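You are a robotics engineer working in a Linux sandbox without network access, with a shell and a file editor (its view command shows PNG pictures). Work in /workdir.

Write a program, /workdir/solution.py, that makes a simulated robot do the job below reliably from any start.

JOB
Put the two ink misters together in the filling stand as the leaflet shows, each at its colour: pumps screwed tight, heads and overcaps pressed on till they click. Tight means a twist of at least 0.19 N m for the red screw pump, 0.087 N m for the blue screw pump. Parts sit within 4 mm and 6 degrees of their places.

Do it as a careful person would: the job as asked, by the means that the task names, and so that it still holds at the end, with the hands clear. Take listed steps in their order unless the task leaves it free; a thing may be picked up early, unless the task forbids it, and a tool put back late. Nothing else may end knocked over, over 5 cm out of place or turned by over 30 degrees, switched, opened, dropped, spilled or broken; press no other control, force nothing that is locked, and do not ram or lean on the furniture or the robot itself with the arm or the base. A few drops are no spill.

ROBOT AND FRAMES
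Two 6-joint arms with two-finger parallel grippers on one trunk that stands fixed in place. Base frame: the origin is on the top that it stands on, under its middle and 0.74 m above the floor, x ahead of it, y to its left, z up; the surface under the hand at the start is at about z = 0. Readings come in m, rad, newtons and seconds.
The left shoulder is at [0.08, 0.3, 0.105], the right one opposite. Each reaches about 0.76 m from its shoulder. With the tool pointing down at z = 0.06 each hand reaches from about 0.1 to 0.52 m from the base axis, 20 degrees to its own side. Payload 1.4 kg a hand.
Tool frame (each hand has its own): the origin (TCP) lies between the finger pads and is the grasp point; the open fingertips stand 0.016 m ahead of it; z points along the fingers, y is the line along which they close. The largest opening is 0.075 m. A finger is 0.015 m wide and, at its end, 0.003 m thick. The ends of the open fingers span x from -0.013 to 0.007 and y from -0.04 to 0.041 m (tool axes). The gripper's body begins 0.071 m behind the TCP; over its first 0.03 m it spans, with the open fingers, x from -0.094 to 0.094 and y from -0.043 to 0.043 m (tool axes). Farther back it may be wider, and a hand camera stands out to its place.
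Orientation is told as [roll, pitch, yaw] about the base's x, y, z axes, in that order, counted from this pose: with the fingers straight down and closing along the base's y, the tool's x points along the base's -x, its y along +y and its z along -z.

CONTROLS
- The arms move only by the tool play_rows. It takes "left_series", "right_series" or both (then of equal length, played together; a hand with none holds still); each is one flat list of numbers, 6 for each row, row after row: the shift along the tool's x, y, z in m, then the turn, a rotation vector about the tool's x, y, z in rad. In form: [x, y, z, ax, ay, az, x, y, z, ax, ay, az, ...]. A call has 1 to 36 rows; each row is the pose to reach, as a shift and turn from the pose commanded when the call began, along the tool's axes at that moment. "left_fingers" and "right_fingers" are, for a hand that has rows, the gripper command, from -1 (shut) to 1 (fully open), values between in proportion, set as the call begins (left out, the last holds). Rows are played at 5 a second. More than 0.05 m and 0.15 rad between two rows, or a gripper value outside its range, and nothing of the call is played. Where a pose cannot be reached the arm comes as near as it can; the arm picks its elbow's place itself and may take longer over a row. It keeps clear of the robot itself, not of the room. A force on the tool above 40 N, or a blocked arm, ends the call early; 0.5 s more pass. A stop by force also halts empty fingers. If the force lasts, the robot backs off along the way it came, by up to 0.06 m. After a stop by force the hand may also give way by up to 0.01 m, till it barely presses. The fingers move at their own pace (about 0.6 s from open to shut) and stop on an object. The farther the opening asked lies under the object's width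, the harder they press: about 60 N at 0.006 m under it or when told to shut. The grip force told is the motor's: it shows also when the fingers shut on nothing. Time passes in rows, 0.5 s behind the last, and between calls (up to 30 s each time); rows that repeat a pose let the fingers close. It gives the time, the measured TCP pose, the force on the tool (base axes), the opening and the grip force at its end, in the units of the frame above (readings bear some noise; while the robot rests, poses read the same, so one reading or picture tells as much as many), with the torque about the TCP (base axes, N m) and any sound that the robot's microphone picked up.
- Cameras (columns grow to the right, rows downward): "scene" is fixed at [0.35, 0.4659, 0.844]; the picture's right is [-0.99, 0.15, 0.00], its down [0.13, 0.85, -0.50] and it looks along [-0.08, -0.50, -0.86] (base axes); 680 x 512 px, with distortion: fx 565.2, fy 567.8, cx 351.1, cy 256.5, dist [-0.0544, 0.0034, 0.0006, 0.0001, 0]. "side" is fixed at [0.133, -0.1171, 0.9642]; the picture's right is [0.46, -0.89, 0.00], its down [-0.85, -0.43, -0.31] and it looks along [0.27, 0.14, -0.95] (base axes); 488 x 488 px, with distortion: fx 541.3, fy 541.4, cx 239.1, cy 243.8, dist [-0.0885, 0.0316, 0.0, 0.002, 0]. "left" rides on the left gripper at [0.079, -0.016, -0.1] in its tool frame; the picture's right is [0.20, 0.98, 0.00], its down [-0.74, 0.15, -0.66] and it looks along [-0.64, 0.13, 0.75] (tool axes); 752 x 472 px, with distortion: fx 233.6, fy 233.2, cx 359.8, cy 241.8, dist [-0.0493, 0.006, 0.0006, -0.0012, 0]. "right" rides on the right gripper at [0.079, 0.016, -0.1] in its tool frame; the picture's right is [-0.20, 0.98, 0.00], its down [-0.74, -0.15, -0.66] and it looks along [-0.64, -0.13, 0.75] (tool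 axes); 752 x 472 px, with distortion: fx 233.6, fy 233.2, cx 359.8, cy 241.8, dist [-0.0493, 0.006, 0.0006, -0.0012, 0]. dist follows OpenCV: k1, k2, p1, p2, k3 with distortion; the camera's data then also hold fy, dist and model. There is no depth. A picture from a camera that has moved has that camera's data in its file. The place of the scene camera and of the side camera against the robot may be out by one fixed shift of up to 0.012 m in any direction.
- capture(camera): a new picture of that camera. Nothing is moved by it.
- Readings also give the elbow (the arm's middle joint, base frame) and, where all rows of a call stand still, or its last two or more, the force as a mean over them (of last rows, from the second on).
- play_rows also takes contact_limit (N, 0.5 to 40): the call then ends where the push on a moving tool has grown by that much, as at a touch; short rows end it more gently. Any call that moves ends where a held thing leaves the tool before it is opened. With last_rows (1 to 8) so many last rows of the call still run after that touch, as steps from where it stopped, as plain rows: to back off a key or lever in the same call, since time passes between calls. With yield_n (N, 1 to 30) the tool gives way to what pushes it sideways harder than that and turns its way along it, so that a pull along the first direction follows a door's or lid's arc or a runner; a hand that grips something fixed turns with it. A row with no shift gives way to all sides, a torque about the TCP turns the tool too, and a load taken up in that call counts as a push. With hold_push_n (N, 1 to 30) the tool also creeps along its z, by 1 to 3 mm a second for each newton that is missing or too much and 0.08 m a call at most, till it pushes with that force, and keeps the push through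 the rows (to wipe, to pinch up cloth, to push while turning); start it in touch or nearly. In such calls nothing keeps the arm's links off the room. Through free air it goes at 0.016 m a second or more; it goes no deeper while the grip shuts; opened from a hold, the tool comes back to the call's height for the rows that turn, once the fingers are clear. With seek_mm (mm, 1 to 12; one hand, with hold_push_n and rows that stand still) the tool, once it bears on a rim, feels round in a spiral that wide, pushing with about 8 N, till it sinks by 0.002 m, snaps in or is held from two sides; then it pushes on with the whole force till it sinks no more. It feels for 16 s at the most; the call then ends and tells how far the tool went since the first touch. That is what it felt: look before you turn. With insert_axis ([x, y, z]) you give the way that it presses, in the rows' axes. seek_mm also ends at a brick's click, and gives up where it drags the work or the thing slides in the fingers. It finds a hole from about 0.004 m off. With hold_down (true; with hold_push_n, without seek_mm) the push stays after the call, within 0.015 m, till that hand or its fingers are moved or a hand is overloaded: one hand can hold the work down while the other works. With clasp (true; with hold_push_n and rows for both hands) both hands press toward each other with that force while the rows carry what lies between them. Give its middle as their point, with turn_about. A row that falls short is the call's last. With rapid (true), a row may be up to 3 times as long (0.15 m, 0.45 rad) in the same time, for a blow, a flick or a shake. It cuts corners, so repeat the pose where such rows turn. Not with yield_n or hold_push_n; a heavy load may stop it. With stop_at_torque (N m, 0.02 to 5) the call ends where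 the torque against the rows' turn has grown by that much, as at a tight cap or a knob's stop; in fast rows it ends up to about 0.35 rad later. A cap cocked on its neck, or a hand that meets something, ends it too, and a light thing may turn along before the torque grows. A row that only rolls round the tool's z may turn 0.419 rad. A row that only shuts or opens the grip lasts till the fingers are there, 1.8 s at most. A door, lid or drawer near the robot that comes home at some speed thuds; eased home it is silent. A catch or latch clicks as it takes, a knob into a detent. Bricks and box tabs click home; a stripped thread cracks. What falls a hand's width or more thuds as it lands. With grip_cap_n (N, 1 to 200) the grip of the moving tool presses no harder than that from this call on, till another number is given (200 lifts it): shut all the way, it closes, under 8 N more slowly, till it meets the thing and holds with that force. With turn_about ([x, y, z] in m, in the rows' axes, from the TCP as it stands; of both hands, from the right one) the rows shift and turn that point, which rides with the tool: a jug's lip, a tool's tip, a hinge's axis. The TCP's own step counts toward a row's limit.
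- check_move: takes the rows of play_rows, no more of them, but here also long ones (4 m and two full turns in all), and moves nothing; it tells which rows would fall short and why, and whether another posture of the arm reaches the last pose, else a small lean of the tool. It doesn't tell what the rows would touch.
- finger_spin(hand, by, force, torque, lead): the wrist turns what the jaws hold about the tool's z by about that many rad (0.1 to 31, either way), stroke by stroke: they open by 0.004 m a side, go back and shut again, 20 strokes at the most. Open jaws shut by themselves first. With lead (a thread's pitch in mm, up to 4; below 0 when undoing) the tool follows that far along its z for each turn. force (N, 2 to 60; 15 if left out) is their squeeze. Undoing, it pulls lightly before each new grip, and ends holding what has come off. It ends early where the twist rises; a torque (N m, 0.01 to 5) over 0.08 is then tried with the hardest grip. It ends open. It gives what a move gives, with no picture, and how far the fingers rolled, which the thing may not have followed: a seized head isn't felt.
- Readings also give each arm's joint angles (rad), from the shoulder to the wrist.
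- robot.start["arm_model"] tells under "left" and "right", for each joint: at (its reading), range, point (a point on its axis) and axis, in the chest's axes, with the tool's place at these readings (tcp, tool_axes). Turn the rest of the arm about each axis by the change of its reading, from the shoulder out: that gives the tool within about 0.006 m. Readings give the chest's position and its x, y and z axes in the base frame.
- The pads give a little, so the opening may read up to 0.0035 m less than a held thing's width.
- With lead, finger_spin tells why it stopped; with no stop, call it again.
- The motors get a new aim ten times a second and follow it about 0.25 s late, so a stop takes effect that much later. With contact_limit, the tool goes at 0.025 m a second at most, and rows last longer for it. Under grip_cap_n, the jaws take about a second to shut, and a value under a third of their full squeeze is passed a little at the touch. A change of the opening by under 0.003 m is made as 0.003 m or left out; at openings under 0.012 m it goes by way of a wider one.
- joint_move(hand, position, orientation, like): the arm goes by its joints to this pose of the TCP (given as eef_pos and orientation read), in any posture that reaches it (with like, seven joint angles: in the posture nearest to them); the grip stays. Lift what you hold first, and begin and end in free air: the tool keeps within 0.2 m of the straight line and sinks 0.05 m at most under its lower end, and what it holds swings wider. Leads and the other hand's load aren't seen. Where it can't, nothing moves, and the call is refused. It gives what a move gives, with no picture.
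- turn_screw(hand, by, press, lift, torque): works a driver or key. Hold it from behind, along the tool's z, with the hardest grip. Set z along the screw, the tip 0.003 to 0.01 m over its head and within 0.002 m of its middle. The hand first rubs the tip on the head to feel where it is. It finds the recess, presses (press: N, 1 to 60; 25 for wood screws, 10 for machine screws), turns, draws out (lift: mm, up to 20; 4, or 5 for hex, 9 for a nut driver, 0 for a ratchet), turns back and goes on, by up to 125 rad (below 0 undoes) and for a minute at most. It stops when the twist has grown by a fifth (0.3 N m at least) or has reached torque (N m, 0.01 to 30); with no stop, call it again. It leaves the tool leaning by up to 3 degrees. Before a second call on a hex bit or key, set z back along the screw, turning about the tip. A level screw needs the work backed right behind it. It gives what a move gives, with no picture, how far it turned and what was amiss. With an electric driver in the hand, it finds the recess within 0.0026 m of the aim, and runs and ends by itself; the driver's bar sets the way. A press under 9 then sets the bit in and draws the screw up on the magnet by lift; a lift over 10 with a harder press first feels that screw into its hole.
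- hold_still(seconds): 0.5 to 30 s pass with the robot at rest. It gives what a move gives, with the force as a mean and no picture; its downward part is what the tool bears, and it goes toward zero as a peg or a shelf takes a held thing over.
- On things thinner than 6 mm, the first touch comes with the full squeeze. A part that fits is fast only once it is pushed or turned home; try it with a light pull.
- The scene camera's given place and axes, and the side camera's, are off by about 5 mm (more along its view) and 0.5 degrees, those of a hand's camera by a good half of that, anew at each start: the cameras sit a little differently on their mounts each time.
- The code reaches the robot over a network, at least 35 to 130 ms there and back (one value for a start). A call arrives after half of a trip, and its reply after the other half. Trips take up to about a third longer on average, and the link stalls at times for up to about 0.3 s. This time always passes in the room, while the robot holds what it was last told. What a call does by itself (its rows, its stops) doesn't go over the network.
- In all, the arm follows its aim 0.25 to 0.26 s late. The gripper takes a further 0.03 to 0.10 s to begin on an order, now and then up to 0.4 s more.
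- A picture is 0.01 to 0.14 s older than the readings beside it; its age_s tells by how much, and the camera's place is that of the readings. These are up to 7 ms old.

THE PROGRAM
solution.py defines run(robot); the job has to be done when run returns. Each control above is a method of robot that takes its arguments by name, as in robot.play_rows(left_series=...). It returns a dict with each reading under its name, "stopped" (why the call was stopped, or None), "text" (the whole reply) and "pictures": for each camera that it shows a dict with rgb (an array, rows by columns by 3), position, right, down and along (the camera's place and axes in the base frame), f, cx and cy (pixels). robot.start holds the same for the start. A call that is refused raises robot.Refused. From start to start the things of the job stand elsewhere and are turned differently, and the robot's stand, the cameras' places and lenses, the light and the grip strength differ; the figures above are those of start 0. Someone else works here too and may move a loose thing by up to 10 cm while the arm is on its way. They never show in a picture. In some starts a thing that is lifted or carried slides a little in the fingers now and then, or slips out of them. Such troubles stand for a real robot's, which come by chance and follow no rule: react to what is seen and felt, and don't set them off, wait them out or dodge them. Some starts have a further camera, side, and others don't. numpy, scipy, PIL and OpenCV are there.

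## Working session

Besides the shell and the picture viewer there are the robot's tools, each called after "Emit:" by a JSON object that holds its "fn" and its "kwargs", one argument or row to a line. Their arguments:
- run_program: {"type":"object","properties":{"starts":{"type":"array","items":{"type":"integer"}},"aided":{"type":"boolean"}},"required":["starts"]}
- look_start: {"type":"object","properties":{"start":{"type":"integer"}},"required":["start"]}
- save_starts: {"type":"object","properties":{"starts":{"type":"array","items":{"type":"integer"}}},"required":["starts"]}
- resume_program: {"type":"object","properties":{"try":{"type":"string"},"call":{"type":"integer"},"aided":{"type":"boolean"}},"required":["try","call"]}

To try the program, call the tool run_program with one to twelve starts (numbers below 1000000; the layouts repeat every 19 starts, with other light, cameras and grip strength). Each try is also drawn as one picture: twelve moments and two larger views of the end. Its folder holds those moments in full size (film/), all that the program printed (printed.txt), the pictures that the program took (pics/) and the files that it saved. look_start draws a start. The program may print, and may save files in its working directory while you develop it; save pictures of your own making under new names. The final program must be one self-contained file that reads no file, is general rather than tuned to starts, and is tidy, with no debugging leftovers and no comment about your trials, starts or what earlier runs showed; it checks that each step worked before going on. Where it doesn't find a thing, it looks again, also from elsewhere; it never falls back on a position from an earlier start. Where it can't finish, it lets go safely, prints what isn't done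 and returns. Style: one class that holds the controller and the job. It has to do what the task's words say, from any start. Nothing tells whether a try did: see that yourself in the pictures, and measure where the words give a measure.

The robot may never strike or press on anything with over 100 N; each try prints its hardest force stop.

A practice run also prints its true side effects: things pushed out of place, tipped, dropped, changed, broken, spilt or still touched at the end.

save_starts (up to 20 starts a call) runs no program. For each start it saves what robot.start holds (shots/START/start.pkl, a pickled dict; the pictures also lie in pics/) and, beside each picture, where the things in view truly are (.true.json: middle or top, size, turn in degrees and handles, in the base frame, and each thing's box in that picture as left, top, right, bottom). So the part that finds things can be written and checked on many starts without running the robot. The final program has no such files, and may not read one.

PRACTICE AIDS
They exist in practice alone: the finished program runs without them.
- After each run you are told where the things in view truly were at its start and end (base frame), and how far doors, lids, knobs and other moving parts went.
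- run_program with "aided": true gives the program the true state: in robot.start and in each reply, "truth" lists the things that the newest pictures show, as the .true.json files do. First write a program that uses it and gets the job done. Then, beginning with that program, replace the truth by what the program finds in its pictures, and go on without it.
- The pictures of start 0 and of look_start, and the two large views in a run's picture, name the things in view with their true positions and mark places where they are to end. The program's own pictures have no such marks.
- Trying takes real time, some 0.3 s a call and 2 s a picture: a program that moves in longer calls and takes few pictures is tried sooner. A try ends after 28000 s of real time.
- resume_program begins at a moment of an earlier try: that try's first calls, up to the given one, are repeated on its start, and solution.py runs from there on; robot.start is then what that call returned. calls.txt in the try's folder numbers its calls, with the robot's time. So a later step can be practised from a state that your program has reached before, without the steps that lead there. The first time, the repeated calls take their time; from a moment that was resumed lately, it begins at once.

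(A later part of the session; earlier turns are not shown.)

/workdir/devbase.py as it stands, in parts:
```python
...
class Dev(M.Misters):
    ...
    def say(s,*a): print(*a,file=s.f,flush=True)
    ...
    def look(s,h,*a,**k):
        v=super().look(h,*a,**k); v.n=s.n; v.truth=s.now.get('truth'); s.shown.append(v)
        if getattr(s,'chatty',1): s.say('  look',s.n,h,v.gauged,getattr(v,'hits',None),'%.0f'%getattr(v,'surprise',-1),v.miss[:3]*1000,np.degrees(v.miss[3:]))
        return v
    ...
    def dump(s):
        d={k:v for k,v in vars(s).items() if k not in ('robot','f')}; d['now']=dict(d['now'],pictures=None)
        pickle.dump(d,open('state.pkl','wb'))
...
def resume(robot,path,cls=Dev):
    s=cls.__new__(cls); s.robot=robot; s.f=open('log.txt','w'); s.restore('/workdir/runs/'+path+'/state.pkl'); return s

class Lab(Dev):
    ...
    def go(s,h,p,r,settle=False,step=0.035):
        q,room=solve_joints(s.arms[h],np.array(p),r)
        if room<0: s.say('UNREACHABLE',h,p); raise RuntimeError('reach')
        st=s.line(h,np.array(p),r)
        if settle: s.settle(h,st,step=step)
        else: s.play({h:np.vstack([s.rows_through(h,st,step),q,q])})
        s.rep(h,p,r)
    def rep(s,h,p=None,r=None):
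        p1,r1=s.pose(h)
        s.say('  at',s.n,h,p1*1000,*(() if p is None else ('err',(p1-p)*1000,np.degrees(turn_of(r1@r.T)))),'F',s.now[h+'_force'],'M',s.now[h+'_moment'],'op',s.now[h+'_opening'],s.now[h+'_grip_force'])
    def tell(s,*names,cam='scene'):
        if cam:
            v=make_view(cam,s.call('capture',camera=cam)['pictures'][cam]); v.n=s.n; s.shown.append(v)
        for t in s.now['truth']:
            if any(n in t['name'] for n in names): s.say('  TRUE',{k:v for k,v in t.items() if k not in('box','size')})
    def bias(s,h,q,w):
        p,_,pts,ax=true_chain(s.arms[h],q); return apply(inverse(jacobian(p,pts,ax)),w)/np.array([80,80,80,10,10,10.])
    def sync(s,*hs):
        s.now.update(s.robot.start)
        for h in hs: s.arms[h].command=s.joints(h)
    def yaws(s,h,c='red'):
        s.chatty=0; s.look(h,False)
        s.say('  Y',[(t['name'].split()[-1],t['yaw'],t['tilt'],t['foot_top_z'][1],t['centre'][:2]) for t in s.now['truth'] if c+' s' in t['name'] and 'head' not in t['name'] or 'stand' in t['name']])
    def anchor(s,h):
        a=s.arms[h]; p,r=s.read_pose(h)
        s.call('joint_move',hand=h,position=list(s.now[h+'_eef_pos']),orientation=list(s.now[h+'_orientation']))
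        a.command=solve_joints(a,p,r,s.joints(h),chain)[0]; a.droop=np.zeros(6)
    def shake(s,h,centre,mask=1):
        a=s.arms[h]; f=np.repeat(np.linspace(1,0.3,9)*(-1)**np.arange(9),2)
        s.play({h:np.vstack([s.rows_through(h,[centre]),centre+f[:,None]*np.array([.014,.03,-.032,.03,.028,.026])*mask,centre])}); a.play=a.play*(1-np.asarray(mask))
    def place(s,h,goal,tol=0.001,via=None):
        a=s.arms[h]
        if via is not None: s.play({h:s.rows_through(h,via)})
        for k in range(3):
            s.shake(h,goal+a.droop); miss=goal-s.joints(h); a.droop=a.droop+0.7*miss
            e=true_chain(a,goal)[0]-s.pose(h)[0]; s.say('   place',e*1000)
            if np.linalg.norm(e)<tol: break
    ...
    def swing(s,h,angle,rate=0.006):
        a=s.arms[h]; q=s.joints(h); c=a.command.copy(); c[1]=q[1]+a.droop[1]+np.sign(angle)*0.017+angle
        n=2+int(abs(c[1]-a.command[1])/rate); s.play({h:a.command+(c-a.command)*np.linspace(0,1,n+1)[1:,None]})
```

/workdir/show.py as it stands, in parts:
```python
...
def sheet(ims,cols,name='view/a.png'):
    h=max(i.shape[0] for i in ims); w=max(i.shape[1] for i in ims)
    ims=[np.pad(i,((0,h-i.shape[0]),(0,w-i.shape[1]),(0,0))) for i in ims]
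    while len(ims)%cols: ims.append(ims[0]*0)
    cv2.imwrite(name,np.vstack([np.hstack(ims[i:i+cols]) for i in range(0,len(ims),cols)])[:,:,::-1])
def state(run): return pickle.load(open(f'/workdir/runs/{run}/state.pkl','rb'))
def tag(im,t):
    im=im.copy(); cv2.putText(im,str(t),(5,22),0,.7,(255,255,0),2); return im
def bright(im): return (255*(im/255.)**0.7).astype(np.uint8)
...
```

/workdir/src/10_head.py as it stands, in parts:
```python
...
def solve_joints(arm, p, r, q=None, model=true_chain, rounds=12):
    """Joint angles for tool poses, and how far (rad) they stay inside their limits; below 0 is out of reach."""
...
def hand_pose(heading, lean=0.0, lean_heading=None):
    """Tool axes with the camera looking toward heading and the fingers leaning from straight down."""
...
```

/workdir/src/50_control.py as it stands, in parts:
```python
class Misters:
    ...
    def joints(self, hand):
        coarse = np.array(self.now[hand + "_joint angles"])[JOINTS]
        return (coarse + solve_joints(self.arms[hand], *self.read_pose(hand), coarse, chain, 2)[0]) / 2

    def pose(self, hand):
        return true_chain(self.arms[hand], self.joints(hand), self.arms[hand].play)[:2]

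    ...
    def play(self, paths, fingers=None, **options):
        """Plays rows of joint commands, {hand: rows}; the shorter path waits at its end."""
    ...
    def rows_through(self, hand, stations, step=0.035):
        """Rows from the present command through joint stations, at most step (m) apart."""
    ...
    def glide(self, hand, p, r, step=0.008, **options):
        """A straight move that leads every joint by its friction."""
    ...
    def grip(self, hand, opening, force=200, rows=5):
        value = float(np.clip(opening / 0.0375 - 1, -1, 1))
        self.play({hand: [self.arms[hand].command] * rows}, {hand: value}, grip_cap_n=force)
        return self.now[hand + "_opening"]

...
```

```bash
cd /workdir && cat runs/018_start0/log.txt | grep -v "look\|bottle" | cut -c1-150; python -c "
from show import *
s=state('018_start0'); v=[x for x in s['shown'] if x.camera!='scene']
sheet([tag(cv2.resize(bright(x.rgb)[130:280,290:440],None,fx=2.2,fy=2.2),x.n) for x in v[3:9]+v[-2:]],4)
"
```

```text
  at 212 left [264.22  64.85 150.47] err [ 0.57  0.65 -7.17] [ 0.83 -0.06  0.48] F [-0.9, -0.1, -0.8] M [0.01, -0.02, 0.03] op 0.0396 0.0
  at 214 left [264.33  64.47 154.95] err [ 0.67  0.27 -2.69] [ 0.31  1.04 -0.52] F [1.8, -1.8, 0.1] M [0.04, 0.02, -0.03] op 0.0396 0.0
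  at 216 left [344.61 -35.41 151.23] err [2.26 0.9  3.59] [-1.05 -0.08 -0.23] F [-1.2, 3.8, -1.8] M [0.02, 0.01, -0.02] op 0.0396 0.1
  at 217 left [342.32 -33.87  41.15] err [-0.03  2.43 -6.49] [ 0.63  1.37 -0.26] F [1.6, -2.2, 0.6] M [0.0, 0.03, 0.01] op 0.0396 0.1
   place [ 0.89 -0.21 -1.2 ]
   place [ 1.17 -1.12  4.14]
   place [-0.37 -0.62  2.76]
   place [-2.12  2.06 -3.93]
   place [ 1.36 -1.43  2.72]
   place [ 1.41  0.17 -0.24]
  at 224 left [340.95 -36.48  28.88] err [-1.41 -0.17  0.24] [ 0.05  0.1  -0.14] F [-0.3, 0.0, -0.5] M [0.01, 0.02, 0.01] op 0.0396 0.1
  at 226 left [341.3  -35.87  28.64] F [0.0, -1.0, 0.3] M [0.0, 0.0, 0.02] op 0.0132 17.7
  TRUE {'name': 'red spray head', 'centre': [0.348, -0.039, 0.015], 'yaw': -116.0, 'tilt': 0, 'foot_top_z': [0.009, 0.022]}
foot [ 2.78  0.48 20.73]
  at 228 left [342.87 -36.76 161.88] err [ 0.52 -0.45  4.24] [-0.87 -0.66 -0.02] F [-1.9, 1.5, -0.3] M [-0.03, -0.01, 0.01] op 0.0132 23.6
  at 229 left [262.25  62.58 157.45] err [-1.41 -1.62 -0.19] [0.6  0.58 0.18] F [1.2, -2.1, 0.1] M [0.02, 0.01, -0.02] op 0.0132 24.0
   place [-1.09  0.14 -2.58]
   place [-0.19  0.47  0.1 ]
   trim [11.49  1.86  1.03] 0.40
   trim [11.57 -5.37  4.73] 1.36
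   trim [11.55 -2.49  2.62] 0.69
   trim [11.88  4.11 -6.61] 1.48
   trim [11.83 -1.44  8.3 ] 1.60
  TRUE {'name': 'red screw pump', 'centre': [0.27, 0.062, 0.072], 'yaw': -53.0, 'tilt': 0, 'foot_top_z': [0.026, 0.119]}
  TRUE {'name': 'red spray head', 'centre': [0.269, 0.062, 0.129], 'yaw': -116.0, 'tilt': 1, 'foot_top_z': [0.123, 0.136]}
foot at [-1.28 -0.54 -1.61] [-0.6, 1.1, -0.1]
  TRUE {'name': 'red screw pump', 'centre': [0.269, 0.062, 0.072], 'yaw': -53.0, 'tilt': 0, 'foot_top_z': [0.026, 0.119]}
  TRUE {'name': 'red spray head', 'centre': [0.269, 0.062, 0.124], 'yaw': -116.0, 'tilt': 0, 'foot_top_z': [0.117, 0.131]}
foot at [-0.62  0.02 -1.66] [-0.6, 0.1, -0.1]
  TRUE {'name': 'red screw pump', 'centre': [0.269, 0.062, 0.072], 'yaw': -53.0, 'tilt': 0, 'foot_top_z': [0.026, 0.119]}
  TRUE {'name': 'red spray head', 'centre': [0.269, 0.062, 0.124], 'yaw': -116.0, 'tilt': 0, 'foot_top_z': [0.117, 0.131]}
foot at [-0.69  0.01 -1.72] [-0.9, 0.0, -0.4]
  TRUE {'name': 'red screw pump', 'centre': [0.269, 0.062, 0.072], 'yaw': -53.0, 'tilt': 0, 'foot_top_z': [0.026, 0.119]}
  TRUE {'name': 'red spray head', 'centre': [0.269, 0.062, 0.124], 'yaw': -116.0, 'tilt': 0, 'foot_top_z': [0.117, 0.131]}
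foot at 6 [-0.37  0.39 -3.82] [0.8, -0.7, 5.4]
  TRUE {'name': 'red spray head', 'centre': [0.269, 0.062, 0.122], 'yaw': -116.0, 'tilt': 1, 'foot_top_z': [0.115, 0.129]}
foot at 10 [-0.88 -0.28 -4.37] [0.0, -0.4, 11.7]
  TRUE {'name': 'red spray head', 'centre': [0.269, 0.062, 0.122], 'yaw': -116.0, 'tilt': 0, 'foot_top_z': [0.115, 0.128]}
  [247 play_rows] None ['heard: snap']
foot at 14 [-0.8   0.59 -5.86] [0.2, -0.2, 13.9]
  TRUE {'name': 'red spray head', 'centre': [0.269, 0.062, 0.121], 'yaw': -116.0, 'tilt': 0, 'foot_top_z': [0.114, 0.127]}
foot at 18 [-1.23 -0.12 -6.7 ] [0.2, -0.8, 18.0]
  TRUE {'name': 'red spray head', 'centre': [0.269, 0.062, 0.121], 'yaw': -116.0, 'tilt': 0, 'foot_top_z': [0.114, 0.127]}
foot at 22 [-1.42  0.7  -9.41] [1.5, 0.4, 20.0]
  TRUE {'name': 'red spray head', 'centre': [0.269, 0.062, 0.121], 'yaw': -116.0, 'tilt': 0, 'foot_top_z': [0.114, 0.127]}
foot at 26 [ -2.42   2.24 -13.94] [0.5, -0.7, 24.1]
  TRUE {'name': 'red spray head', 'centre': [0.269, 0.062, 0.121], 'yaw': -116.0, 'tilt': 1, 'foot_top_z': [0.114, 0.127]}
  at 257 left [262.79  64.19 157.92] err [-0.86 -0.01  0.27] [-0.45 -0.01  0.21] F [-1.0, 0.7, -1.0] M [-0.04, -0.02, 0.01] op 0.04 0.1
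  TRUE {'name': 'red screw pump', 'centre': [0.269, 0.062, 0.072], 'yaw': -53.0, 'tilt': 0, 'foot_top_z': [0.026, 0.119]}
  TRUE {'name': 'red spray head', 'centre': [0.269, 0.062, 0.121], 'yaw': -116.0, 'tilt': 0, 'foot_top_z': [0.114, 0.127]}
```

View /workdir/view/a.png

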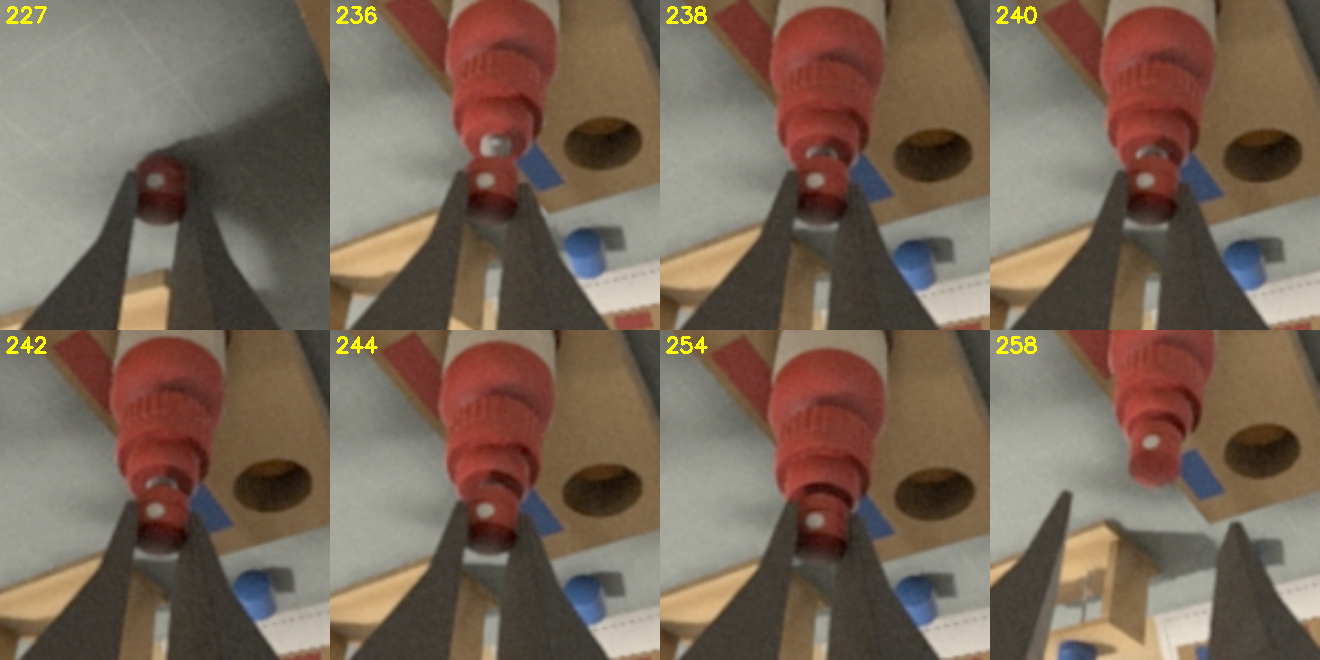

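```bash
cd /workdir && python - <<'EOF'
s=open('devbase.py').read()
s=s.replace("f=np.repeat(np.linspace(1,0.3,9)*(-1)**np.arange(9),2)","f=np.linspace(1,0.15,26)*(-1)**np.arange(26)").replace("np.array([.014,.03,-.032,.03,.028,.026])","np.array([.022,.05,-.054,.05,.048,.044])")
open('devbase.py','w').write(s)
EOF
cat > solution.py <<'EOF'
import sys; sys.path.insert(0,'/workdir')
from devbase import *
def run(robot):
    b=resume(robot,'018_start0',Lab); h='left'; a=b.arms[h]; b.chatty=0; b.sync(h); b.anchor(h)
    W=np.array([-0.005,0,0])
    try:
        H=np.array([0.2700,0.0622,0.0])+W
        r=hand_pose(-0.8,0.3); foot=np.array([2.78,0.48,20.4])/1000
        for off in ([0,0],[0.002,0],[-0.002,0],[0,0.003],[0,-0.003],[0.004,0],[-0.004,0],[0,0.0055]):
            tgt=np.r_[H[:2]+off,0.118]
            q=solve_joints(a,tgt-r@foot,r)[0]; q[1]-=0.02; b.place(h,q,0.001); b.look(h)
            tr=lambda:[(t['centre'],t['tilt']) for t in b.now['truth'] if t['name'] in('red screw pump','red spray head')]
            b.say('OFF',off,tr())
            b.swing(h,0.025); p,r1=b.pose(h); b.say('foot at',(p+r1@foot-np.r_[H[:2],0.119])*1000,b.now[h+'_force'])
            b.swing(h,0.02); p,r1=b.pose(h); b.say('foot at',(p+r1@foot-np.r_[H[:2],0.119])*1000,b.now[h+'_force']); b.look(h,False); b.say('     ',tr())
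            b.swing(h,-0.04)
    finally: b.dump()
EOF
```

```text
(no output)
```

Emit:
{"fn": "resume_program", "kwargs": {
  "try": "018_start0",
  "call": 229,
  "aided": true
}}

```text
start 0: the program ran to its end; ended at 605 s after 53 calls; force stops 0; side effects: mister red head is still touched; picture: runs/019_start0/film.png
truly, at the start (base frame, m): filling stand middle [0.315, 0.053, 0.023], turned -2.0 degrees; red spray bottle middle [0.323, -0.105, 0.051], turned 79.0 degrees; blue spray bottle middle [0.385, 0.134, 0.051], turned -104.0 degrees; red screw pump middle [0.425, -0.173, 0.066], turned -90.0 degrees; red spray head middle [0.349, -0.038, 0.015], turned -115.0 degrees; red overcap middle [0.366, 0.292, 0.021], turned -88.0 degrees; blue screw pump middle [0.425, -0.107, 0.066], turned -90.0 degrees; blue spray head middle [0.287, 0.266, 0.015], turned 109.0 degrees; blue overcap middle [0.473, -0.001, 0.021], turned 166.0 degrees; pump rack middle [0.425, -0.14, 0.045], turned -90.0 degrees; mister project board middle [0.355, 0.1, 0.004], turned -90.0 degrees; mister leaflet middle [0.629, 0.09, 0.133], turned -91.0 degrees; folded teal t-shirt middle [0.326, -0.704, 0.01], turned -91.0 degrees; folded teal t-shirt middle [0.321, -0.709, 0.03], turned -89.0 degrees
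truly, at the end (base frame, m): filling stand middle [0.315, 0.053, 0.023], turned -3.0 degrees; red spray bottle middle [0.272, 0.061, 0.055], turned 94.0 degrees; blue spray bottle middle [0.385, 0.134, 0.051], turned -104.0 degrees; red screw pump middle [0.272, 0.061, 0.072], turned -55.0 degrees; red spray head middle [0.269, 0.068, 0.137], turned -117.0 degrees; red overcap middle [0.366, 0.292, 0.021], turned -88.0 degrees; blue screw pump middle [0.425, -0.107, 0.066], turned -90.0 degrees; blue spray head middle [0.287, 0.266, 0.015], turned 109.0 degrees; blue overcap middle [0.473, -0.001, 0.021], turned 166.0 degrees; mister project board middle [0.355, 0.1, 0.004], turned -90.0 degrees; pump rack middle [0.425, -0.14, 0.045], turned -90.0 degrees; mister leaflet middle [0.629, 0.09, 0.133], turned -91.0 degrees
```

```bash
cd /workdir && cat runs/019_start0/log.txt | cut -c1-150
```

```text
   place [ 0.31 -0.44  0.9 ]
   place [ 0.79 -0.07  1.14]
   place [-0.45 -0.17 -0.21]
OFF [0, 0] [([0.27, 0.062, 0.072], 0), ([0.269, 0.062, 0.13], 1)]
foot at [ 0.41  0.17 -2.88] [-0.3, 0.4, -0.1]
foot at [ 1.33 -0.73 -3.37] [-2.4, 1.4, 3.7]
      [([0.27, 0.061, 0.073], 1), ([0.271, 0.061, 0.122], 0)]
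   place [-0.14  0.15  0.02]
OFF [0.002, 0] [([0.27, 0.062, 0.072], 0), ([0.271, 0.062, 0.13], 1)]
foot at [ 2.47  0.19 -1.93] [-1.1, 1.0, 0.0]
foot at [ 2.97 -0.38 -3.24] [-1.7, 1.0, 3.6]
      [([0.272, 0.061, 0.072], 0), ([0.272, 0.061, 0.122], 1)]
   place [ 0.36 -0.45  0.57]
OFF [-0.002, 0] [([0.272, 0.061, 0.072], 0), ([0.267, 0.062, 0.129], 1)]
foot at [-2.79  0.38  0.3 ] [-2.3, 1.3, 3.0]
foot at [-1.87  0.06  0.35] [-2.8, 2.6, 3.9]
      [([0.272, 0.061, 0.073], 0), ([0.267, 0.062, 0.126], 0)]
   place [ 0.06  0.74 -0.83]
   place [-0.1  -0.37  0.32]
OFF [0, 0.003] [([0.272, 0.062, 0.072], 0), ([0.269, 0.066, 0.129], 1)]
foot at [0.94 3.91 0.4 ] [-1.6, 1.7, 2.0]
foot at [0.65 2.84 0.58] [-2.1, 1.6, 4.1]
      [([0.272, 0.061, 0.073], 0), ([0.27, 0.065, 0.126], 0)]
   place [-0.02 -0.45  0.43]
OFF [0, -0.003] [([0.272, 0.062, 0.072], 0), ([0.269, 0.059, 0.129], 1)]
foot at [ 0.42 -2.01  0.1 ] [-1.0, 1.0, 1.9]
foot at [ 0.48 -2.83  0.49] [-1.2, 2.3, 4.0]
      [([0.272, 0.061, 0.073], 0), ([0.27, 0.059, 0.126], 0)]
   place [-0.38  0.21 -0.1 ]
OFF [0.004, 0] [([0.272, 0.062, 0.072], 0), ([0.273, 0.061, 0.13], 2)]
foot at [ 4.39 -0.15 -1.69] [-0.9, 0.5, 0.3]
foot at [ 3.72 -1.02 -3.11] [-1.7, 2.8, 2.9]
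      [([0.272, 0.061, 0.073], 1), ([0.273, 0.061, 0.122], 0)]
   place [ 0.55 -0.67  0.25]
OFF [-0.004, 0] [([0.272, 0.062, 0.072], 0), ([0.264, 0.062, 0.13], 1)]
foot at [-4.48  0.69  0.02] [-1.3, 1.7, 1.6]
foot at [-3.88  0.03  0.32] [-2.3, 2.9, 4.0]
      [([0.272, 0.061, 0.073], 0), ([0.265, 0.061, 0.126], 1)]
   place [-0.9   0.58 -0.4 ]
   place [ 0.08 -0.08  0.12]
OFF [0, 0.0055] [([0.272, 0.062, 0.072], 0), ([0.269, 0.068, 0.13], 1)]
foot at [-0.19  5.88  0.48] [-0.8, 0.3, 1.4]
foot at [ 0.48  5.79 -0.03] [-1.9, 2.0, 3.4]
      [([0.272, 0.061, 0.073], 0), ([0.27, 0.067, 0.126], 1)]
```

```bash
cd /workdir && tail -1 runs/018_start0/calls.txt && cat > solution.py <<'EOF'
import sys; sys.path.insert(0,'/workdir')
from devbase import *
def run(robot):
    b=resume(robot,'018_start0',Lab); h='left'; a=b.arms[h]; b.chatty=0
    W=np.array([-0.005,0,0])
    try:
        H=np.array([0.2694,0.0622,0.0])+W
        C=np.array([0.366,0.292,0.021])+W; yaw=np.radians(-88); ax=np.array([np.cos(yaw),np.sin(yaw),0])
        r=hand_pose(yaw,-0.5); P=C+0.003*ax+[0,0,0.008]
        b.go(h,[0.28,0.26,0.17],hand_pose(-1.2,0.1)); b.go(h,P+[0,0,0.04],r); b.place(h,solve_joints(a,P+[0,0,0.04],r)[0],0.002); b.look(h)
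        b.place(h,solve_joints(a,P,r)[0],0.0012); b.look(h)
        b.grip(h,0,15,7); b.rep(h); b.look(h,False); b.tell('red overcap',cam=None)
        p,r1=b.pose(h); foot=r1.T@(C-0.0155*ax-p); b.say('foot',foot*1000)
        b.go(h,P+[0,0,0.06],r); b.go(h,[0.33,0.28,0.17],hand_pose(-1.0,0.5)); b.look(h)
        r=hand_pose(-0.85,np.pi/2-0.5)
        b.go(h,H+[0,0,0.15]-r@foot,r); b.place(h,solve_joints(a,H+[0,0,0.133]-r@foot,r)[0],0.001); b.look(h); b.tell('red s','red o',cam=None)
        for z in (0.12,0.114,0.108,0.102,0.096):
            b.glide(h,H+[0,0,z]-r@foot,r,0.004); p,r1=b.pose(h); b.say('foot at',z,(p+r1@foot-H)*1000,b.now[h+'_force'])
        b.look(h,False); b.tell('red s','red o',cam=None)
        b.play({h:b.rows_through(h,[b.joints(h)],0.01)})
        b.grip(h,0.045,35,3); b.look(h); b.tell('red o',cam=None)
        b.go(h,H+[0,0,0.15]-r@foot,r); b.grip(h,0,20,3)
        r=hand_pose(-0.85,0.3); tip=np.array([0.005,0,0.016])
        b.go(h,H+[0,0,0.155]-r@tip,r); b.place(h,solve_joints(a,H+[0,0,0.146]-r@tip,r)[0],0.001); b.look(h)
        for N in (3,6,10,14,18,22,26):
            p,r1=b.pose(h); q=solve_joints(a,np.r_[H[:2],min(0.138,(p+r1@tip)[2])]-r@tip,r)[0]
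            c=q+b.bias(h,q,[0,0,-N,0,0,0])+a.droop
            b.play({h:np.vstack([b.rows_through(h,[c],0.004),c])}); p,r1=b.pose(h); b.say('tip at',N,(p+r1@tip-H)*1000,b.now[h+'_force'])
            b.look(h,False); b.tell('red o',cam=None)
        b.go(h,H+[0,0,0.16]-r@tip,r); b.look(h); b.tell('red s','red o',cam=None)
    finally: b.dump()
EOF
```

```text
251 486.3 s capture
```

Emit:
{"fn": "resume_program", "kwargs": {
  "try": "018_start0",
  "call": 251,
  "aided": true
}}

```text
start 0: the program ran to its end; ended at 582 s after 48 calls; force stops 0; side effects: none; picture: runs/020_start0/film.png
truly, at the start (base frame, m): filling stand middle [0.315, 0.053, 0.023], turned -2.0 degrees; red spray bottle middle [0.323, -0.105, 0.051], turned 79.0 degrees; blue spray bottle middle [0.385, 0.134, 0.051], turned -104.0 degrees; red screw pump middle [0.425, -0.173, 0.066], turned -90.0 degrees; red spray head middle [0.349, -0.038, 0.015], turned -115.0 degrees; red overcap middle [0.366, 0.292, 0.021], turned -88.0 degrees; blue screw pump middle [0.425, -0.107, 0.066], turned -90.0 degrees; blue spray head middle [0.287, 0.266, 0.015], turned 109.0 degrees; blue overcap middle [0.473, -0.001, 0.021], turned 166.0 degrees; pump rack middle [0.425, -0.14, 0.045], turned -90.0 degrees; mister project board middle [0.355, 0.1, 0.004], turned -90.0 degrees; mister leaflet middle [0.629, 0.09, 0.133], turned -91.0 degrees; folded teal t-shirt middle [0.326, -0.704, 0.01], turned -91.0 degrees; folded teal t-shirt middle [0.321, -0.709, 0.03], turned -89.0 degrees
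truly, at the end (base frame, m): filling stand middle [0.315, 0.053, 0.023], turned -3.0 degrees; red spray bottle middle [0.271, 0.063, 0.055], turned 96.0 degrees; blue spray bottle middle [0.385, 0.134, 0.051], turned -104.0 degrees; red screw pump middle [0.271, 0.063, 0.073], turned -52.0 degrees; red overcap middle [0.271, 0.062, 0.12], turned 134.0 degrees; blue screw pump middle [0.425, -0.107, 0.066], turned -90.0 degrees; blue spray head middle [0.287, 0.266, 0.015], turned 109.0 degrees; blue overcap middle [0.473, -0.001, 0.021], turned 166.0 degrees; mister project board middle [0.355, 0.1, 0.004], turned -90.0 degrees; pump rack middle [0.425, -0.14, 0.045], turned -90.0 degrees; mister leaflet middle [0.629, 0.09, 0.133], turned -91.0 degrees
```

```bash
cd /workdir && cat runs/020_start0/log.txt | grep -v "look\|bottle" | cut -c1-150; python -c "
from show import *
s=state('020_start0'); v=[x for x in s['shown'] if x.camera!='scene']
sheet([tag(cv2.resize(bright(x.rgb)[90:310,255:475],None,fx=1.5,fy=1.5),x.n) for x in v[:1]+v[2:3]+v[4:9]+v[-1:]],4)
"
```

```text
  at 259 left [284.22 258.4  170.37] err [ 4.22 -1.6   0.37] [ 0.38 -0.31  0.52] F [0.4, -0.3, 0.7] M [0.02, -0.03, 0.03] op 0.04 0.0
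  at 260 left [359.39 287.18  73.53] err [-1.71 -1.82  4.53] [-0.91 -0.3   0.96] F [-0.4, -0.3, 1.1] M [-0.04, 0.02, 0.01] op 0.04 0.1
   place [-0.72  0.51  0.43]
   place [ 0.39 -0.24  2.  ]
   place [-0.16  0.59 -0.81]
  at 266 left [361.22 287.99  29.93] F [0.4, -0.1, -0.4] M [0.04, 0.0, -0.01] op 0.0244 14.9
  TRUE {'name': 'red overcap', 'centre': [0.366, 0.292, 0.021], 'yaw': 178.0, 'tilt': 90, 'foot_top_z': [0.008, 0.034]}
foot [12.88 -0.17 17.17]
  at 268 left [359.39 288.46  84.41] err [-1.71 -0.54 -4.59] [ 0.22  0.51 -0.28] F [0.1, 0.6, -0.7] M [0.0, -0.02, 0.0] op 0.0244 14.9
  at 269 left [330.21 281.85 169.33] err [ 0.21  1.85 -0.67] [ 1.18  0.5  -0.75] F [1.8, 0.2, 1.1] M [0.03, 0.02, -0.01] op 0.0244 15.3
  at 271 left [258.27  67.82 169.46] err [-0.39 -1.18 -0.07] [ 0.7   0.42 -0.8 ] F [0.4, -0.6, 0.5] M [0.02, -0.01, -0.03] op 0.0244 14.6
   place [ 0.04 -1.32  1.78]
   place [-0.07  0.03 -1.06]
   place [ 0.33 -0.66 -0.68]
  TRUE {'name': 'red screw pump', 'centre': [0.269, 0.062, 0.072], 'yaw': -53.0, 'tilt': 0, 'foot_top_z': [0.026, 0.119]}
  TRUE {'name': 'red spray head', 'centre': [0.269, 0.062, 0.121], 'yaw': -116.0, 'tilt': 0, 'foot_top_z': [0.114, 0.127]}
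  TRUE {'name': 'red overcap', 'centre': [0.269, 0.062, 0.149], 'yaw': 132.0, 'tilt': 0, 'foot_top_z': [0.134, 0.165]}
foot at 0.12 [ -1.46   1.48 116.77] [-0.6, 0.1, 0.9]
foot at 0.114 [ -0.77   1.21 112.8 ] [0.6, -1.0, 0.0]
foot at 0.108 [ -0.15   1.17 107.13] [-0.8, 0.0, 1.3]
foot at 0.102 [  1.43  -0.93 106.33] [0.4, 0.1, 1.5]
foot at 0.096 [  4.81  -5.25 107.47] [-1.3, 0.9, 3.2]
  TRUE {'name': 'red screw pump', 'centre': [0.273, 0.059, 0.073], 'yaw': -52.0, 'tilt': 4, 'foot_top_z': [0.026, 0.121]}
  TRUE {'name': 'red overcap', 'centre': [0.274, 0.057, 0.123], 'yaw': 132.0, 'tilt': 2, 'foot_top_z': [0.107, 0.139]}
  TRUE {'name': 'red overcap', 'centre': [0.271, 0.063, 0.121], 'yaw': 134.0, 'tilt': 0, 'foot_top_z': [0.105, 0.137]}
  at 285 left [259.73  68.65 165.96] err [ 1.07 -0.35 -3.58] [ 0.13 -0.11  0.11] F [0.4, 0.5, -1.2] M [-0.03, -0.02, -0.02] op 0.0452 0.3
  at 287 left [263.97  63.38 171.17] err [-0.46  1.21 -0.59] [-0.05 -0.11 -0.07] F [-1.5, 1.6, -0.9] M [-0.04, 0.02, 0.01] op 0.0 46.3
   place [-0.63  0.2   1.29]
   place [-0.45 -0.14 -0.64]
tip at 3 [ -2.61   2.4  139.47] [0.5, -0.5, 0.7]
  TRUE {'name': 'red overcap', 'centre': [0.271, 0.063, 0.121], 'yaw': 134.0, 'tilt': 0, 'foot_top_z': [0.105, 0.136]}
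tip at 6 [ -4.03   4.89 135.74] [-0.6, 0.6, 2.9]
  TRUE {'name': 'red overcap', 'centre': [0.27, 0.063, 0.121], 'yaw': 134.0, 'tilt': 1, 'foot_top_z': [0.105, 0.136]}
tip at 10 [ -4.55   4.76 135.24] [-0.2, 0.8, 7.9]
  TRUE {'name': 'red overcap', 'centre': [0.27, 0.063, 0.121], 'yaw': 134.0, 'tilt': 2, 'foot_top_z': [0.105, 0.137]}
tip at 14 [ -6.47   6.04 134.19] [-0.3, -1.0, 13.1]
  TRUE {'name': 'red overcap', 'centre': [0.27, 0.064, 0.121], 'yaw': 134.0, 'tilt': 6, 'foot_top_z': [0.104, 0.137]}
tip at 18 [ -6.51   5.93 133.75] [0.5, -0.3, 18.5]
  TRUE {'name': 'red overcap', 'centre': [0.27, 0.064, 0.121], 'yaw': 134.0, 'tilt': 6, 'foot_top_z': [0.104, 0.137]}
tip at 22 [ -5.78   6.85 133.22] [0.4, -0.3, 21.5]
  TRUE {'name': 'red overcap', 'centre': [0.27, 0.064, 0.12], 'yaw': 134.0, 'tilt': 6, 'foot_top_z': [0.104, 0.137]}
  [303 play_rows] None ['heard: snap']
tip at 26 [ -5.4    6.84 128.95] [-0.3, -0.4, 24.5]
  TRUE {'name': 'red overcap', 'centre': [0.27, 0.063, 0.12], 'yaw': 134.0, 'tilt': 2, 'foot_top_z': [0.104, 0.135]}
  at 305 left [264.16  61.91 172.21] err [-0.27 -0.25 -4.55] [0.29 0.28 0.  ] F [-0.9, 0.4, -1.5] M [-0.05, -0.01, 0.01] op 0.0 46.4
  TRUE {'name': 'red screw pump', 'centre': [0.27, 0.063, 0.073], 'yaw': -52.0, 'tilt': 1, 'foot_top_z': [0.026, 0.119]}
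  TRUE {'name': 'red overcap', 'centre': [0.27, 0.064, 0.12], 'yaw': 134.0, 'tilt': 1, 'foot_top_z': [0.104, 0.135]}
```

View /workdir/view/a.png

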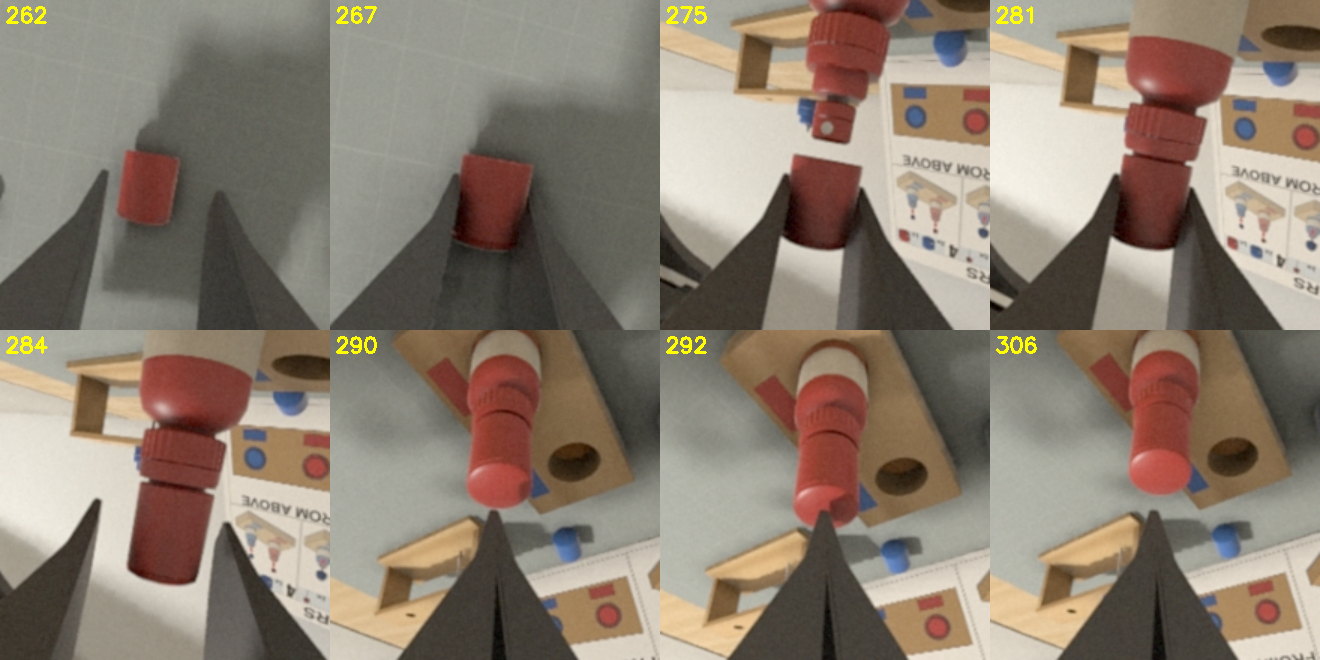

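```bash
cd /workdir && cat > solution.py <<'EOF'
import sys; sys.path.insert(0,'/workdir')
from devbase import *
def run(robot):
    b=resume(robot,'020_start0',Lab); b.chatty=0
    W=np.array([-0.005,0,0])
    try:
        h='left'; a=b.arms[h]
        B=np.array([0.385,0.134,0.008])+W; H=np.array([0.3603,0.0586,0.012])+W
        def P(h,p,r,tol=0.001): b.go(h,p,r); b.place(h,solve_joints(b.arms[h],p,r)[0],tol)
        r=hand_pose(-0.3,0.3); b.grip(h,0.055); b.go(h,B+[0,0,0.16],r); P(h,B+[0,0,0.064]-0.004*r[:,2],r); b.grip(h,0,200,7); b.rep(h)
        p,r1=b.pose(h); foot=r1.T@(B-p)
        b.go(h,B+[0,0,0.05]-r@foot,r); P(h,H+[0,0,0.036]-r@foot,r); b.glide(h,H+[0,0,0.01]-r@foot,r,0.004); b.glide(h,H-[0,0,0.004]-r@foot,r,0.004); b.rep(h)
        b.grip(h,0.055); b.yaws(h,'blue'); b.go(h,H+[0,0,0.16],r); b.go(h,[0.3,0.3,0.17],r)
        h='right'; a=b.arms[h]; b.anchor(h); b.grip(h,0.045)
        U=np.array([0.425,-0.107,0.082])+W; r=hand_pose(0.5,0.5)
        b.go(h,U+[0,0,0.08],r); P(h,U+[0,0,0.018],r); b.grip(h,0,20,7); p,r1=b.pose(h); foot=r1.T@(U-p)
        b.glide(h,U+[0,0,0.11],r); r=hand_pose(0.7,0.5); b.go(h,H*[1,1,0]+[0,0,0.185]-r@foot,r); P(h,H*[1,1,0]+[0,0,0.17]-r@foot,r)
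        b.glide(h,H*[1,1,0]+[0,0,0.106]-r@foot,r); b.place(h,solve_joints(a,H*[1,1,0]+[0,0,0.104]-r@foot,r)[0]); b.swing(h,0.03); b.rep(h)
        b.grip(h,0.045); b.yaws(h,'blue'); b.go(h,H+[0,0,0.17],r); b.go(h,[0.3,-0.25,0.17],r)
        h='left'; a=b.arms[h]; b.grip(h,0.042); H=H*[1,1,0]
        z=0.111
        def Q(hd,z): 
            r=hand_pose(hd,0.26); return solve_joints(a,H+[0,0,z-0.008]-0.008*r[...,2],r)[0]
        b.go(h,H+[0,0,0.16],hand_pose(0.6,0.26)); h1=0.6
        for N in (8,8,8,8,8,8,8,12,18,26,32):
            b.place(h,Q(0.6,z),0.003,[Q(x,z) for x in np.linspace(h1,0.6,6)])
            b.grip(h,0,200 if N>10 else 25,6)
            q=b.joints(h); lead=a.droop+0.017*np.array([0,1,1,0,0,0]); c=q+b.bias(h,q,[0,0,-N,0,0,0])+lead
            b.play({h:np.vstack([b.rows_through(h,[c],0.01),c,c])}); out=[]
            for h0,h1 in ((0.6,0),(0,-0.6),(-0.6,-1.2),(-1.2,-1.8)):
                qs=Q(np.linspace(h0,h1,7)[1:],z)
                b.play({h:qs+b.bias(h,qs,[0,0,-N,0,0,0])+lead}); out.append([b.now[h+'_force'][2],b.now[h+'_moment'][2]*100,(a.command-b.joints(h))[5]*1000,b.pose(h)[0][2]*1000])
            b.say(N,np.array(out).T.round(0).tolist()); b.yaws(h,'blue')
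            b.play({h:b.rows_through(h,[b.joints(h)],0.01)})
            b.grip(h,0.042,200,3); z=max(z-0.0011,0.105)
    finally: b.dump()
EOF
tail -1 runs/020_start0/calls.txt
```

```text
299 581.7 s capture
```

Emit:
{"fn": "resume_program", "kwargs": {
  "try": "020_start0",
  "call": 299,
  "aided": true
}}

```text
start 0: the program ran to its end; ended at 995 s after 161 calls; force stops 0; side effects: none; picture: runs/021_start0/film.png
truly, at the start (base frame, m): filling stand middle [0.315, 0.053, 0.023], turned -2.0 degrees; red spray bottle middle [0.323, -0.105, 0.051], turned 79.0 degrees; blue spray bottle middle [0.385, 0.134, 0.051], turned -104.0 degrees; red screw pump middle [0.425, -0.173, 0.066], turned -90.0 degrees; red spray head middle [0.349, -0.038, 0.015], turned -115.0 degrees; red overcap middle [0.366, 0.292, 0.021], turned -88.0 degrees; blue screw pump middle [0.425, -0.107, 0.066], turned -90.0 degrees; blue spray head middle [0.287, 0.266, 0.015], turned 109.0 degrees; blue overcap middle [0.473, -0.001, 0.021], turned 166.0 degrees; pump rack middle [0.425, -0.14, 0.045], turned -90.0 degrees; mister project board middle [0.355, 0.1, 0.004], turned -90.0 degrees; mister leaflet middle [0.629, 0.09, 0.133], turned -91.0 degrees; folded teal t-shirt middle [0.326, -0.704, 0.01], turned -91.0 degrees; folded teal t-shirt middle [0.321, -0.709, 0.03], turned -89.0 degrees
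truly, at the end (base frame, m): filling stand middle [0.315, 0.053, 0.023], turned -3.0 degrees; red spray bottle middle [0.271, 0.063, 0.055], turned 96.0 degrees; blue spray bottle middle [0.362, 0.058, 0.055], turned -163.0 degrees; red screw pump middle [0.271, 0.063, 0.072], turned -53.0 degrees; red overcap middle [0.271, 0.063, 0.12], turned 133.0 degrees; blue screw pump middle [0.362, 0.058, 0.072], turned -166.0 degrees; blue spray head middle [0.287, 0.266, 0.015], turned 109.0 degrees; blue overcap middle [0.473, -0.001, 0.021], turned 166.0 degrees; mister project board middle [0.355, 0.1, 0.004], turned -90.0 degrees; pump rack middle [0.425, -0.14, 0.045], turned -90.0 degrees; mister leaflet middle [0.629, 0.09, 0.133], turned -91.0 degrees
```

```bash
cd /workdir && cat runs/021_start0/log.txt | grep -v "look\|place\| at " | cut -c1-190
```

```text
  Y [('stand', -3.0, 0, 0.038, [0.315, 0.053]), ('bottle', -103.0, 0, 0.098, [0.361, 0.059]), ('pump', -90.0, 0, 0.112, [0.425, -0.107])]
  Y [('stand', -3.0, 0, 0.038, [0.315, 0.053]), ('bottle', -104.0, 0, 0.098, [0.361, 0.059]), ('pump', -108.0, 0, 0.125, [0.361, 0.059])]
8 [[12.0, 10.0, 8.0, 9.0], [6.0, 5.0, 1.0, 4.0], [-39.0, -36.0, -32.0, -37.0], [109.0, 108.0, 108.0, 108.0]]
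  Y [('stand', -3.0, 0, 0.038, [0.315, 0.053]), ('bottle', -114.0, 1, 0.098, [0.36, 0.058]), ('pump', 114.0, 1, 0.124, [0.36, 0.058])]
8 [[12.0, 8.0, 12.0, 9.0], [4.0, 4.0, 3.0, 6.0], [-37.0, -36.0, -18.0, -31.0], [108.0, 108.0, 108.0, 108.0]]
  Y [('stand', -3.0, 0, 0.038, [0.315, 0.053]), ('bottle', -122.0, 1, 0.098, [0.361, 0.057]), ('pump', -22.0, 1, 0.123, [0.36, 0.057])]
8 [[13.0, 10.0, 8.0, 8.0], [3.0, 7.0, 4.0, 6.0], [-35.0, -31.0, -17.0, -33.0], [106.0, 106.0, 106.0, 106.0]]
  Y [('stand', -3.0, 0, 0.038, [0.315, 0.053]), ('bottle', -130.0, 1, 0.098, [0.361, 0.057]), ('pump', -160.0, 1, 0.122, [0.362, 0.057])]
8 [[13.0, 13.0, 13.0, 8.0], [5.0, -1.0, 6.0, 5.0], [-21.0, -32.0, -37.0, -38.0], [106.0, 106.0, 106.0, 106.0]]
  Y [('stand', -3.0, 0, 0.038, [0.315, 0.053]), ('bottle', -137.0, 0, 0.098, [0.361, 0.058]), ('pump', 64.0, 1, 0.121, [0.361, 0.057])]
8 [[13.0, 9.0, 10.0, 8.0], [6.0, 6.0, 3.0, 4.0], [-32.0, -32.0, -33.0, -19.0], [104.0, 104.0, 104.0, 103.0]]
  Y [('stand', -3.0, 0, 0.038, [0.315, 0.053]), ('bottle', -144.0, 1, 0.098, [0.361, 0.058]), ('pump', -73.0, 1, 0.12, [0.361, 0.057])]
8 [[13.0, 12.0, 10.0, 11.0], [7.0, 11.0, 19.0, 17.0], [-35.0, -42.0, -42.0, -49.0], [105.0, 105.0, 104.0, 105.0]]
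  Y [('stand', -3.0, 0, 0.038, [0.315, 0.053]), ('bottle', 146.0, 1, 0.098, [0.361, 0.057]), ('pump', 151.0, 1, 0.119, [0.361, 0.057])]
8 [[12.0, 13.0, 8.0, 8.0], [19.0, 19.0, 14.0, 10.0], [-47.0, -44.0, -43.0, -27.0], [102.0, 102.0, 102.0, 102.0]]
  Y [('stand', -3.0, 0, 0.038, [0.315, 0.053]), ('bottle', 12.0, 1, 0.098, [0.362, 0.059]), ('pump', 14.0, 1, 0.119, [0.362, 0.059])]
12 [[15.0, 13.0, 13.0, 12.0], [22.0, 19.0, 18.0, 14.0], [-52.0, -45.0, -49.0, -50.0], [102.0, 102.0, 102.0, 103.0]]
  Y [('stand', -3.0, 0, 0.038, [0.315, 0.053]), ('bottle', -119.0, 1, 0.098, [0.362, 0.059]), ('pump', -122.0, 1, 0.119, [0.362, 0.059])]
18 [[20.0, 20.0, 20.0, 20.0], [23.0, 23.0, 26.0, 24.0], [-59.0, -57.0, -56.0, -58.0], [103.0, 103.0, 103.0, 103.0]]
  Y [('stand', -3.0, 0, 0.038, [0.315, 0.053]), ('bottle', 106.0, 0, 0.098, [0.361, 0.057]), ('pump', 103.0, 0, 0.119, [0.361, 0.057])]
26 [[28.0, 26.0, 25.0, 25.0], [34.0, 27.0, 27.0, 29.0], [-66.0, -59.0, -62.0, -66.0], [98.0, 96.0, 96.0, 96.0]]
  Y [('stand', -3.0, 0, 0.038, [0.315, 0.053]), ('bottle', -28.0, 1, 0.098, [0.362, 0.059]), ('pump', -31.0, 1, 0.119, [0.362, 0.059])]
32 [[33.0, 32.0, 30.0, 32.0], [31.0, 38.0, 36.0, 30.0], [-66.0, -72.0, -67.0, -70.0], [96.0, 96.0, 96.0, 96.0]]
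  Y [('stand', -3.0, 0, 0.038, [0.315, 0.053]), ('bottle', -162.0, 0, 0.098, [0.362, 0.058]), ('pump', -166.0, 0, 0.119, [0.362, 0.058])]
```

```bash
cd /workdir && cat > solution.py <<'EOF'
import sys; sys.path.insert(0,'/workdir')
from devbase import *
def run(robot):
    b=resume(robot,'015_start0',Lab); b.chatty=0
    W=np.array([-0.005,0,0])
    try:
        h='left'; a=b.arms[h]; H=np.array([0.2700,0.0622,0.0])+W
        tip=np.array([0.004,0,0.016])
        def Q(hd,z): 
            r=hand_pose(hd,0.2); return solve_joints(a,H+[0,0,z]-r@tip,r)[0]
        b.go(h,H+[0,0,0.15],hand_pose(-1.6,0.26)); b.anchor(h); b.go(h,H+[0,0,0.15],hand_pose(0,0.26)); h1=0.1; z=0.1055
        for N,F in ((0,0),(12,200),(20,200),(26,200),(32,200),(26,30),(26,20),(36,200)):
            b.place(h,Q(0.1,z),0.0015,[Q(x,z) for x in np.linspace(h1,0.1,6)])
            if F: b.grip(h,0,F,6)
            q=b.joints(h); lead=a.droop+(N>0)*0.017*np.array([0,1,1,0,0,0]); c=q+b.bias(h,q,[0,0,-N,0,0,0])+lead
            p,r=b.pose(h); b.say('grip',b.now[h+'_opening'],b.now[h+'_grip_force'],(p+r@tip-H)*1000)
            b.play({h:np.vstack([b.rows_through(h,[c],0.01),c,c])}); out=[]
            for h0,h1 in ((0.1,-0.3),(-0.3,-0.7),(-0.7,-1.1),(-1.1,-1.5)):
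                qs=Q(np.linspace(h0,h1,7)[1:],z-0.002*(N>0))
                b.play({h:qs+b.bias(h,qs,[0,0,-N,0,0,0])+lead}); p,r=b.pose(h); out.append([b.now[h+'_force'][2],b.now[h+'_moment'][2]*100,(a.command-b.joints(h))[5]*1000,(p+r@tip)[2]*1000,b.now[h+'_opening']*1000])
            b.say(N,F,np.array(out).T.round(0).astype(int).tolist()); b.yaws(h,'red')
            b.play({h:b.rows_through(h,[b.joints(h)],0.01)})
            b.grip(h,0.04,200,3)
    finally: b.dump()
EOF
```

```text
(no output)
```

Emit:
{"fn": "resume_program", "kwargs": {
  "try": "015_start0",
  "call": 204,
  "aided": true
}}

```text
start 0: the program ran to its end; ended at 601 s after 91 calls; force stops 0; side effects: none; picture: runs/022_start0/film.png
truly, at the start (base frame, m): filling stand middle [0.315, 0.053, 0.023], turned -2.0 degrees; red spray bottle middle [0.323, -0.105, 0.051], turned 79.0 degrees; blue spray bottle middle [0.385, 0.134, 0.051], turned -104.0 degrees; red screw pump middle [0.425, -0.173, 0.066], turned -90.0 degrees; red spray head middle [0.349, -0.038, 0.015], turned -115.0 degrees; red overcap middle [0.366, 0.292, 0.021], turned -88.0 degrees; blue screw pump middle [0.425, -0.107, 0.066], turned -90.0 degrees; blue spray head middle [0.287, 0.266, 0.015], turned 109.0 degrees; blue overcap middle [0.473, -0.001, 0.021], turned 166.0 degrees; pump rack middle [0.425, -0.14, 0.045], turned -90.0 degrees; mister project board middle [0.355, 0.1, 0.004], turned -90.0 degrees; mister leaflet middle [0.629, 0.09, 0.133], turned -91.0 degrees; folded teal t-shirt middle [0.326, -0.704, 0.01], turned -91.0 degrees; folded teal t-shirt middle [0.321, -0.709, 0.03], turned -89.0 degrees
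truly, at the end (base frame, m): filling stand middle [0.315, 0.053, 0.023], turned -3.0 degrees; red spray bottle middle [0.271, 0.065, 0.055], turned -145.0 degrees; blue spray bottle middle [0.385, 0.134, 0.051], turned -104.0 degrees; red screw pump middle [0.271, 0.065, 0.072], turned 60.0 degrees; red spray head middle [0.349, -0.038, 0.015], turned -115.0 degrees; red overcap middle [0.366, 0.292, 0.021], turned -88.0 degrees; blue screw pump middle [0.425, -0.107, 0.066], turned -90.0 degrees; blue spray head middle [0.287, 0.266, 0.015], turned 109.0 degrees; blue overcap middle [0.473, -0.001, 0.021], turned 166.0 degrees; mister project board middle [0.355, 0.1, 0.004], turned -90.0 degrees; pump rack middle [0.425, -0.14, 0.045], turned -90.0 degrees; mister leaflet middle [0.629, 0.09, 0.133], turned -91.0 degrees
```

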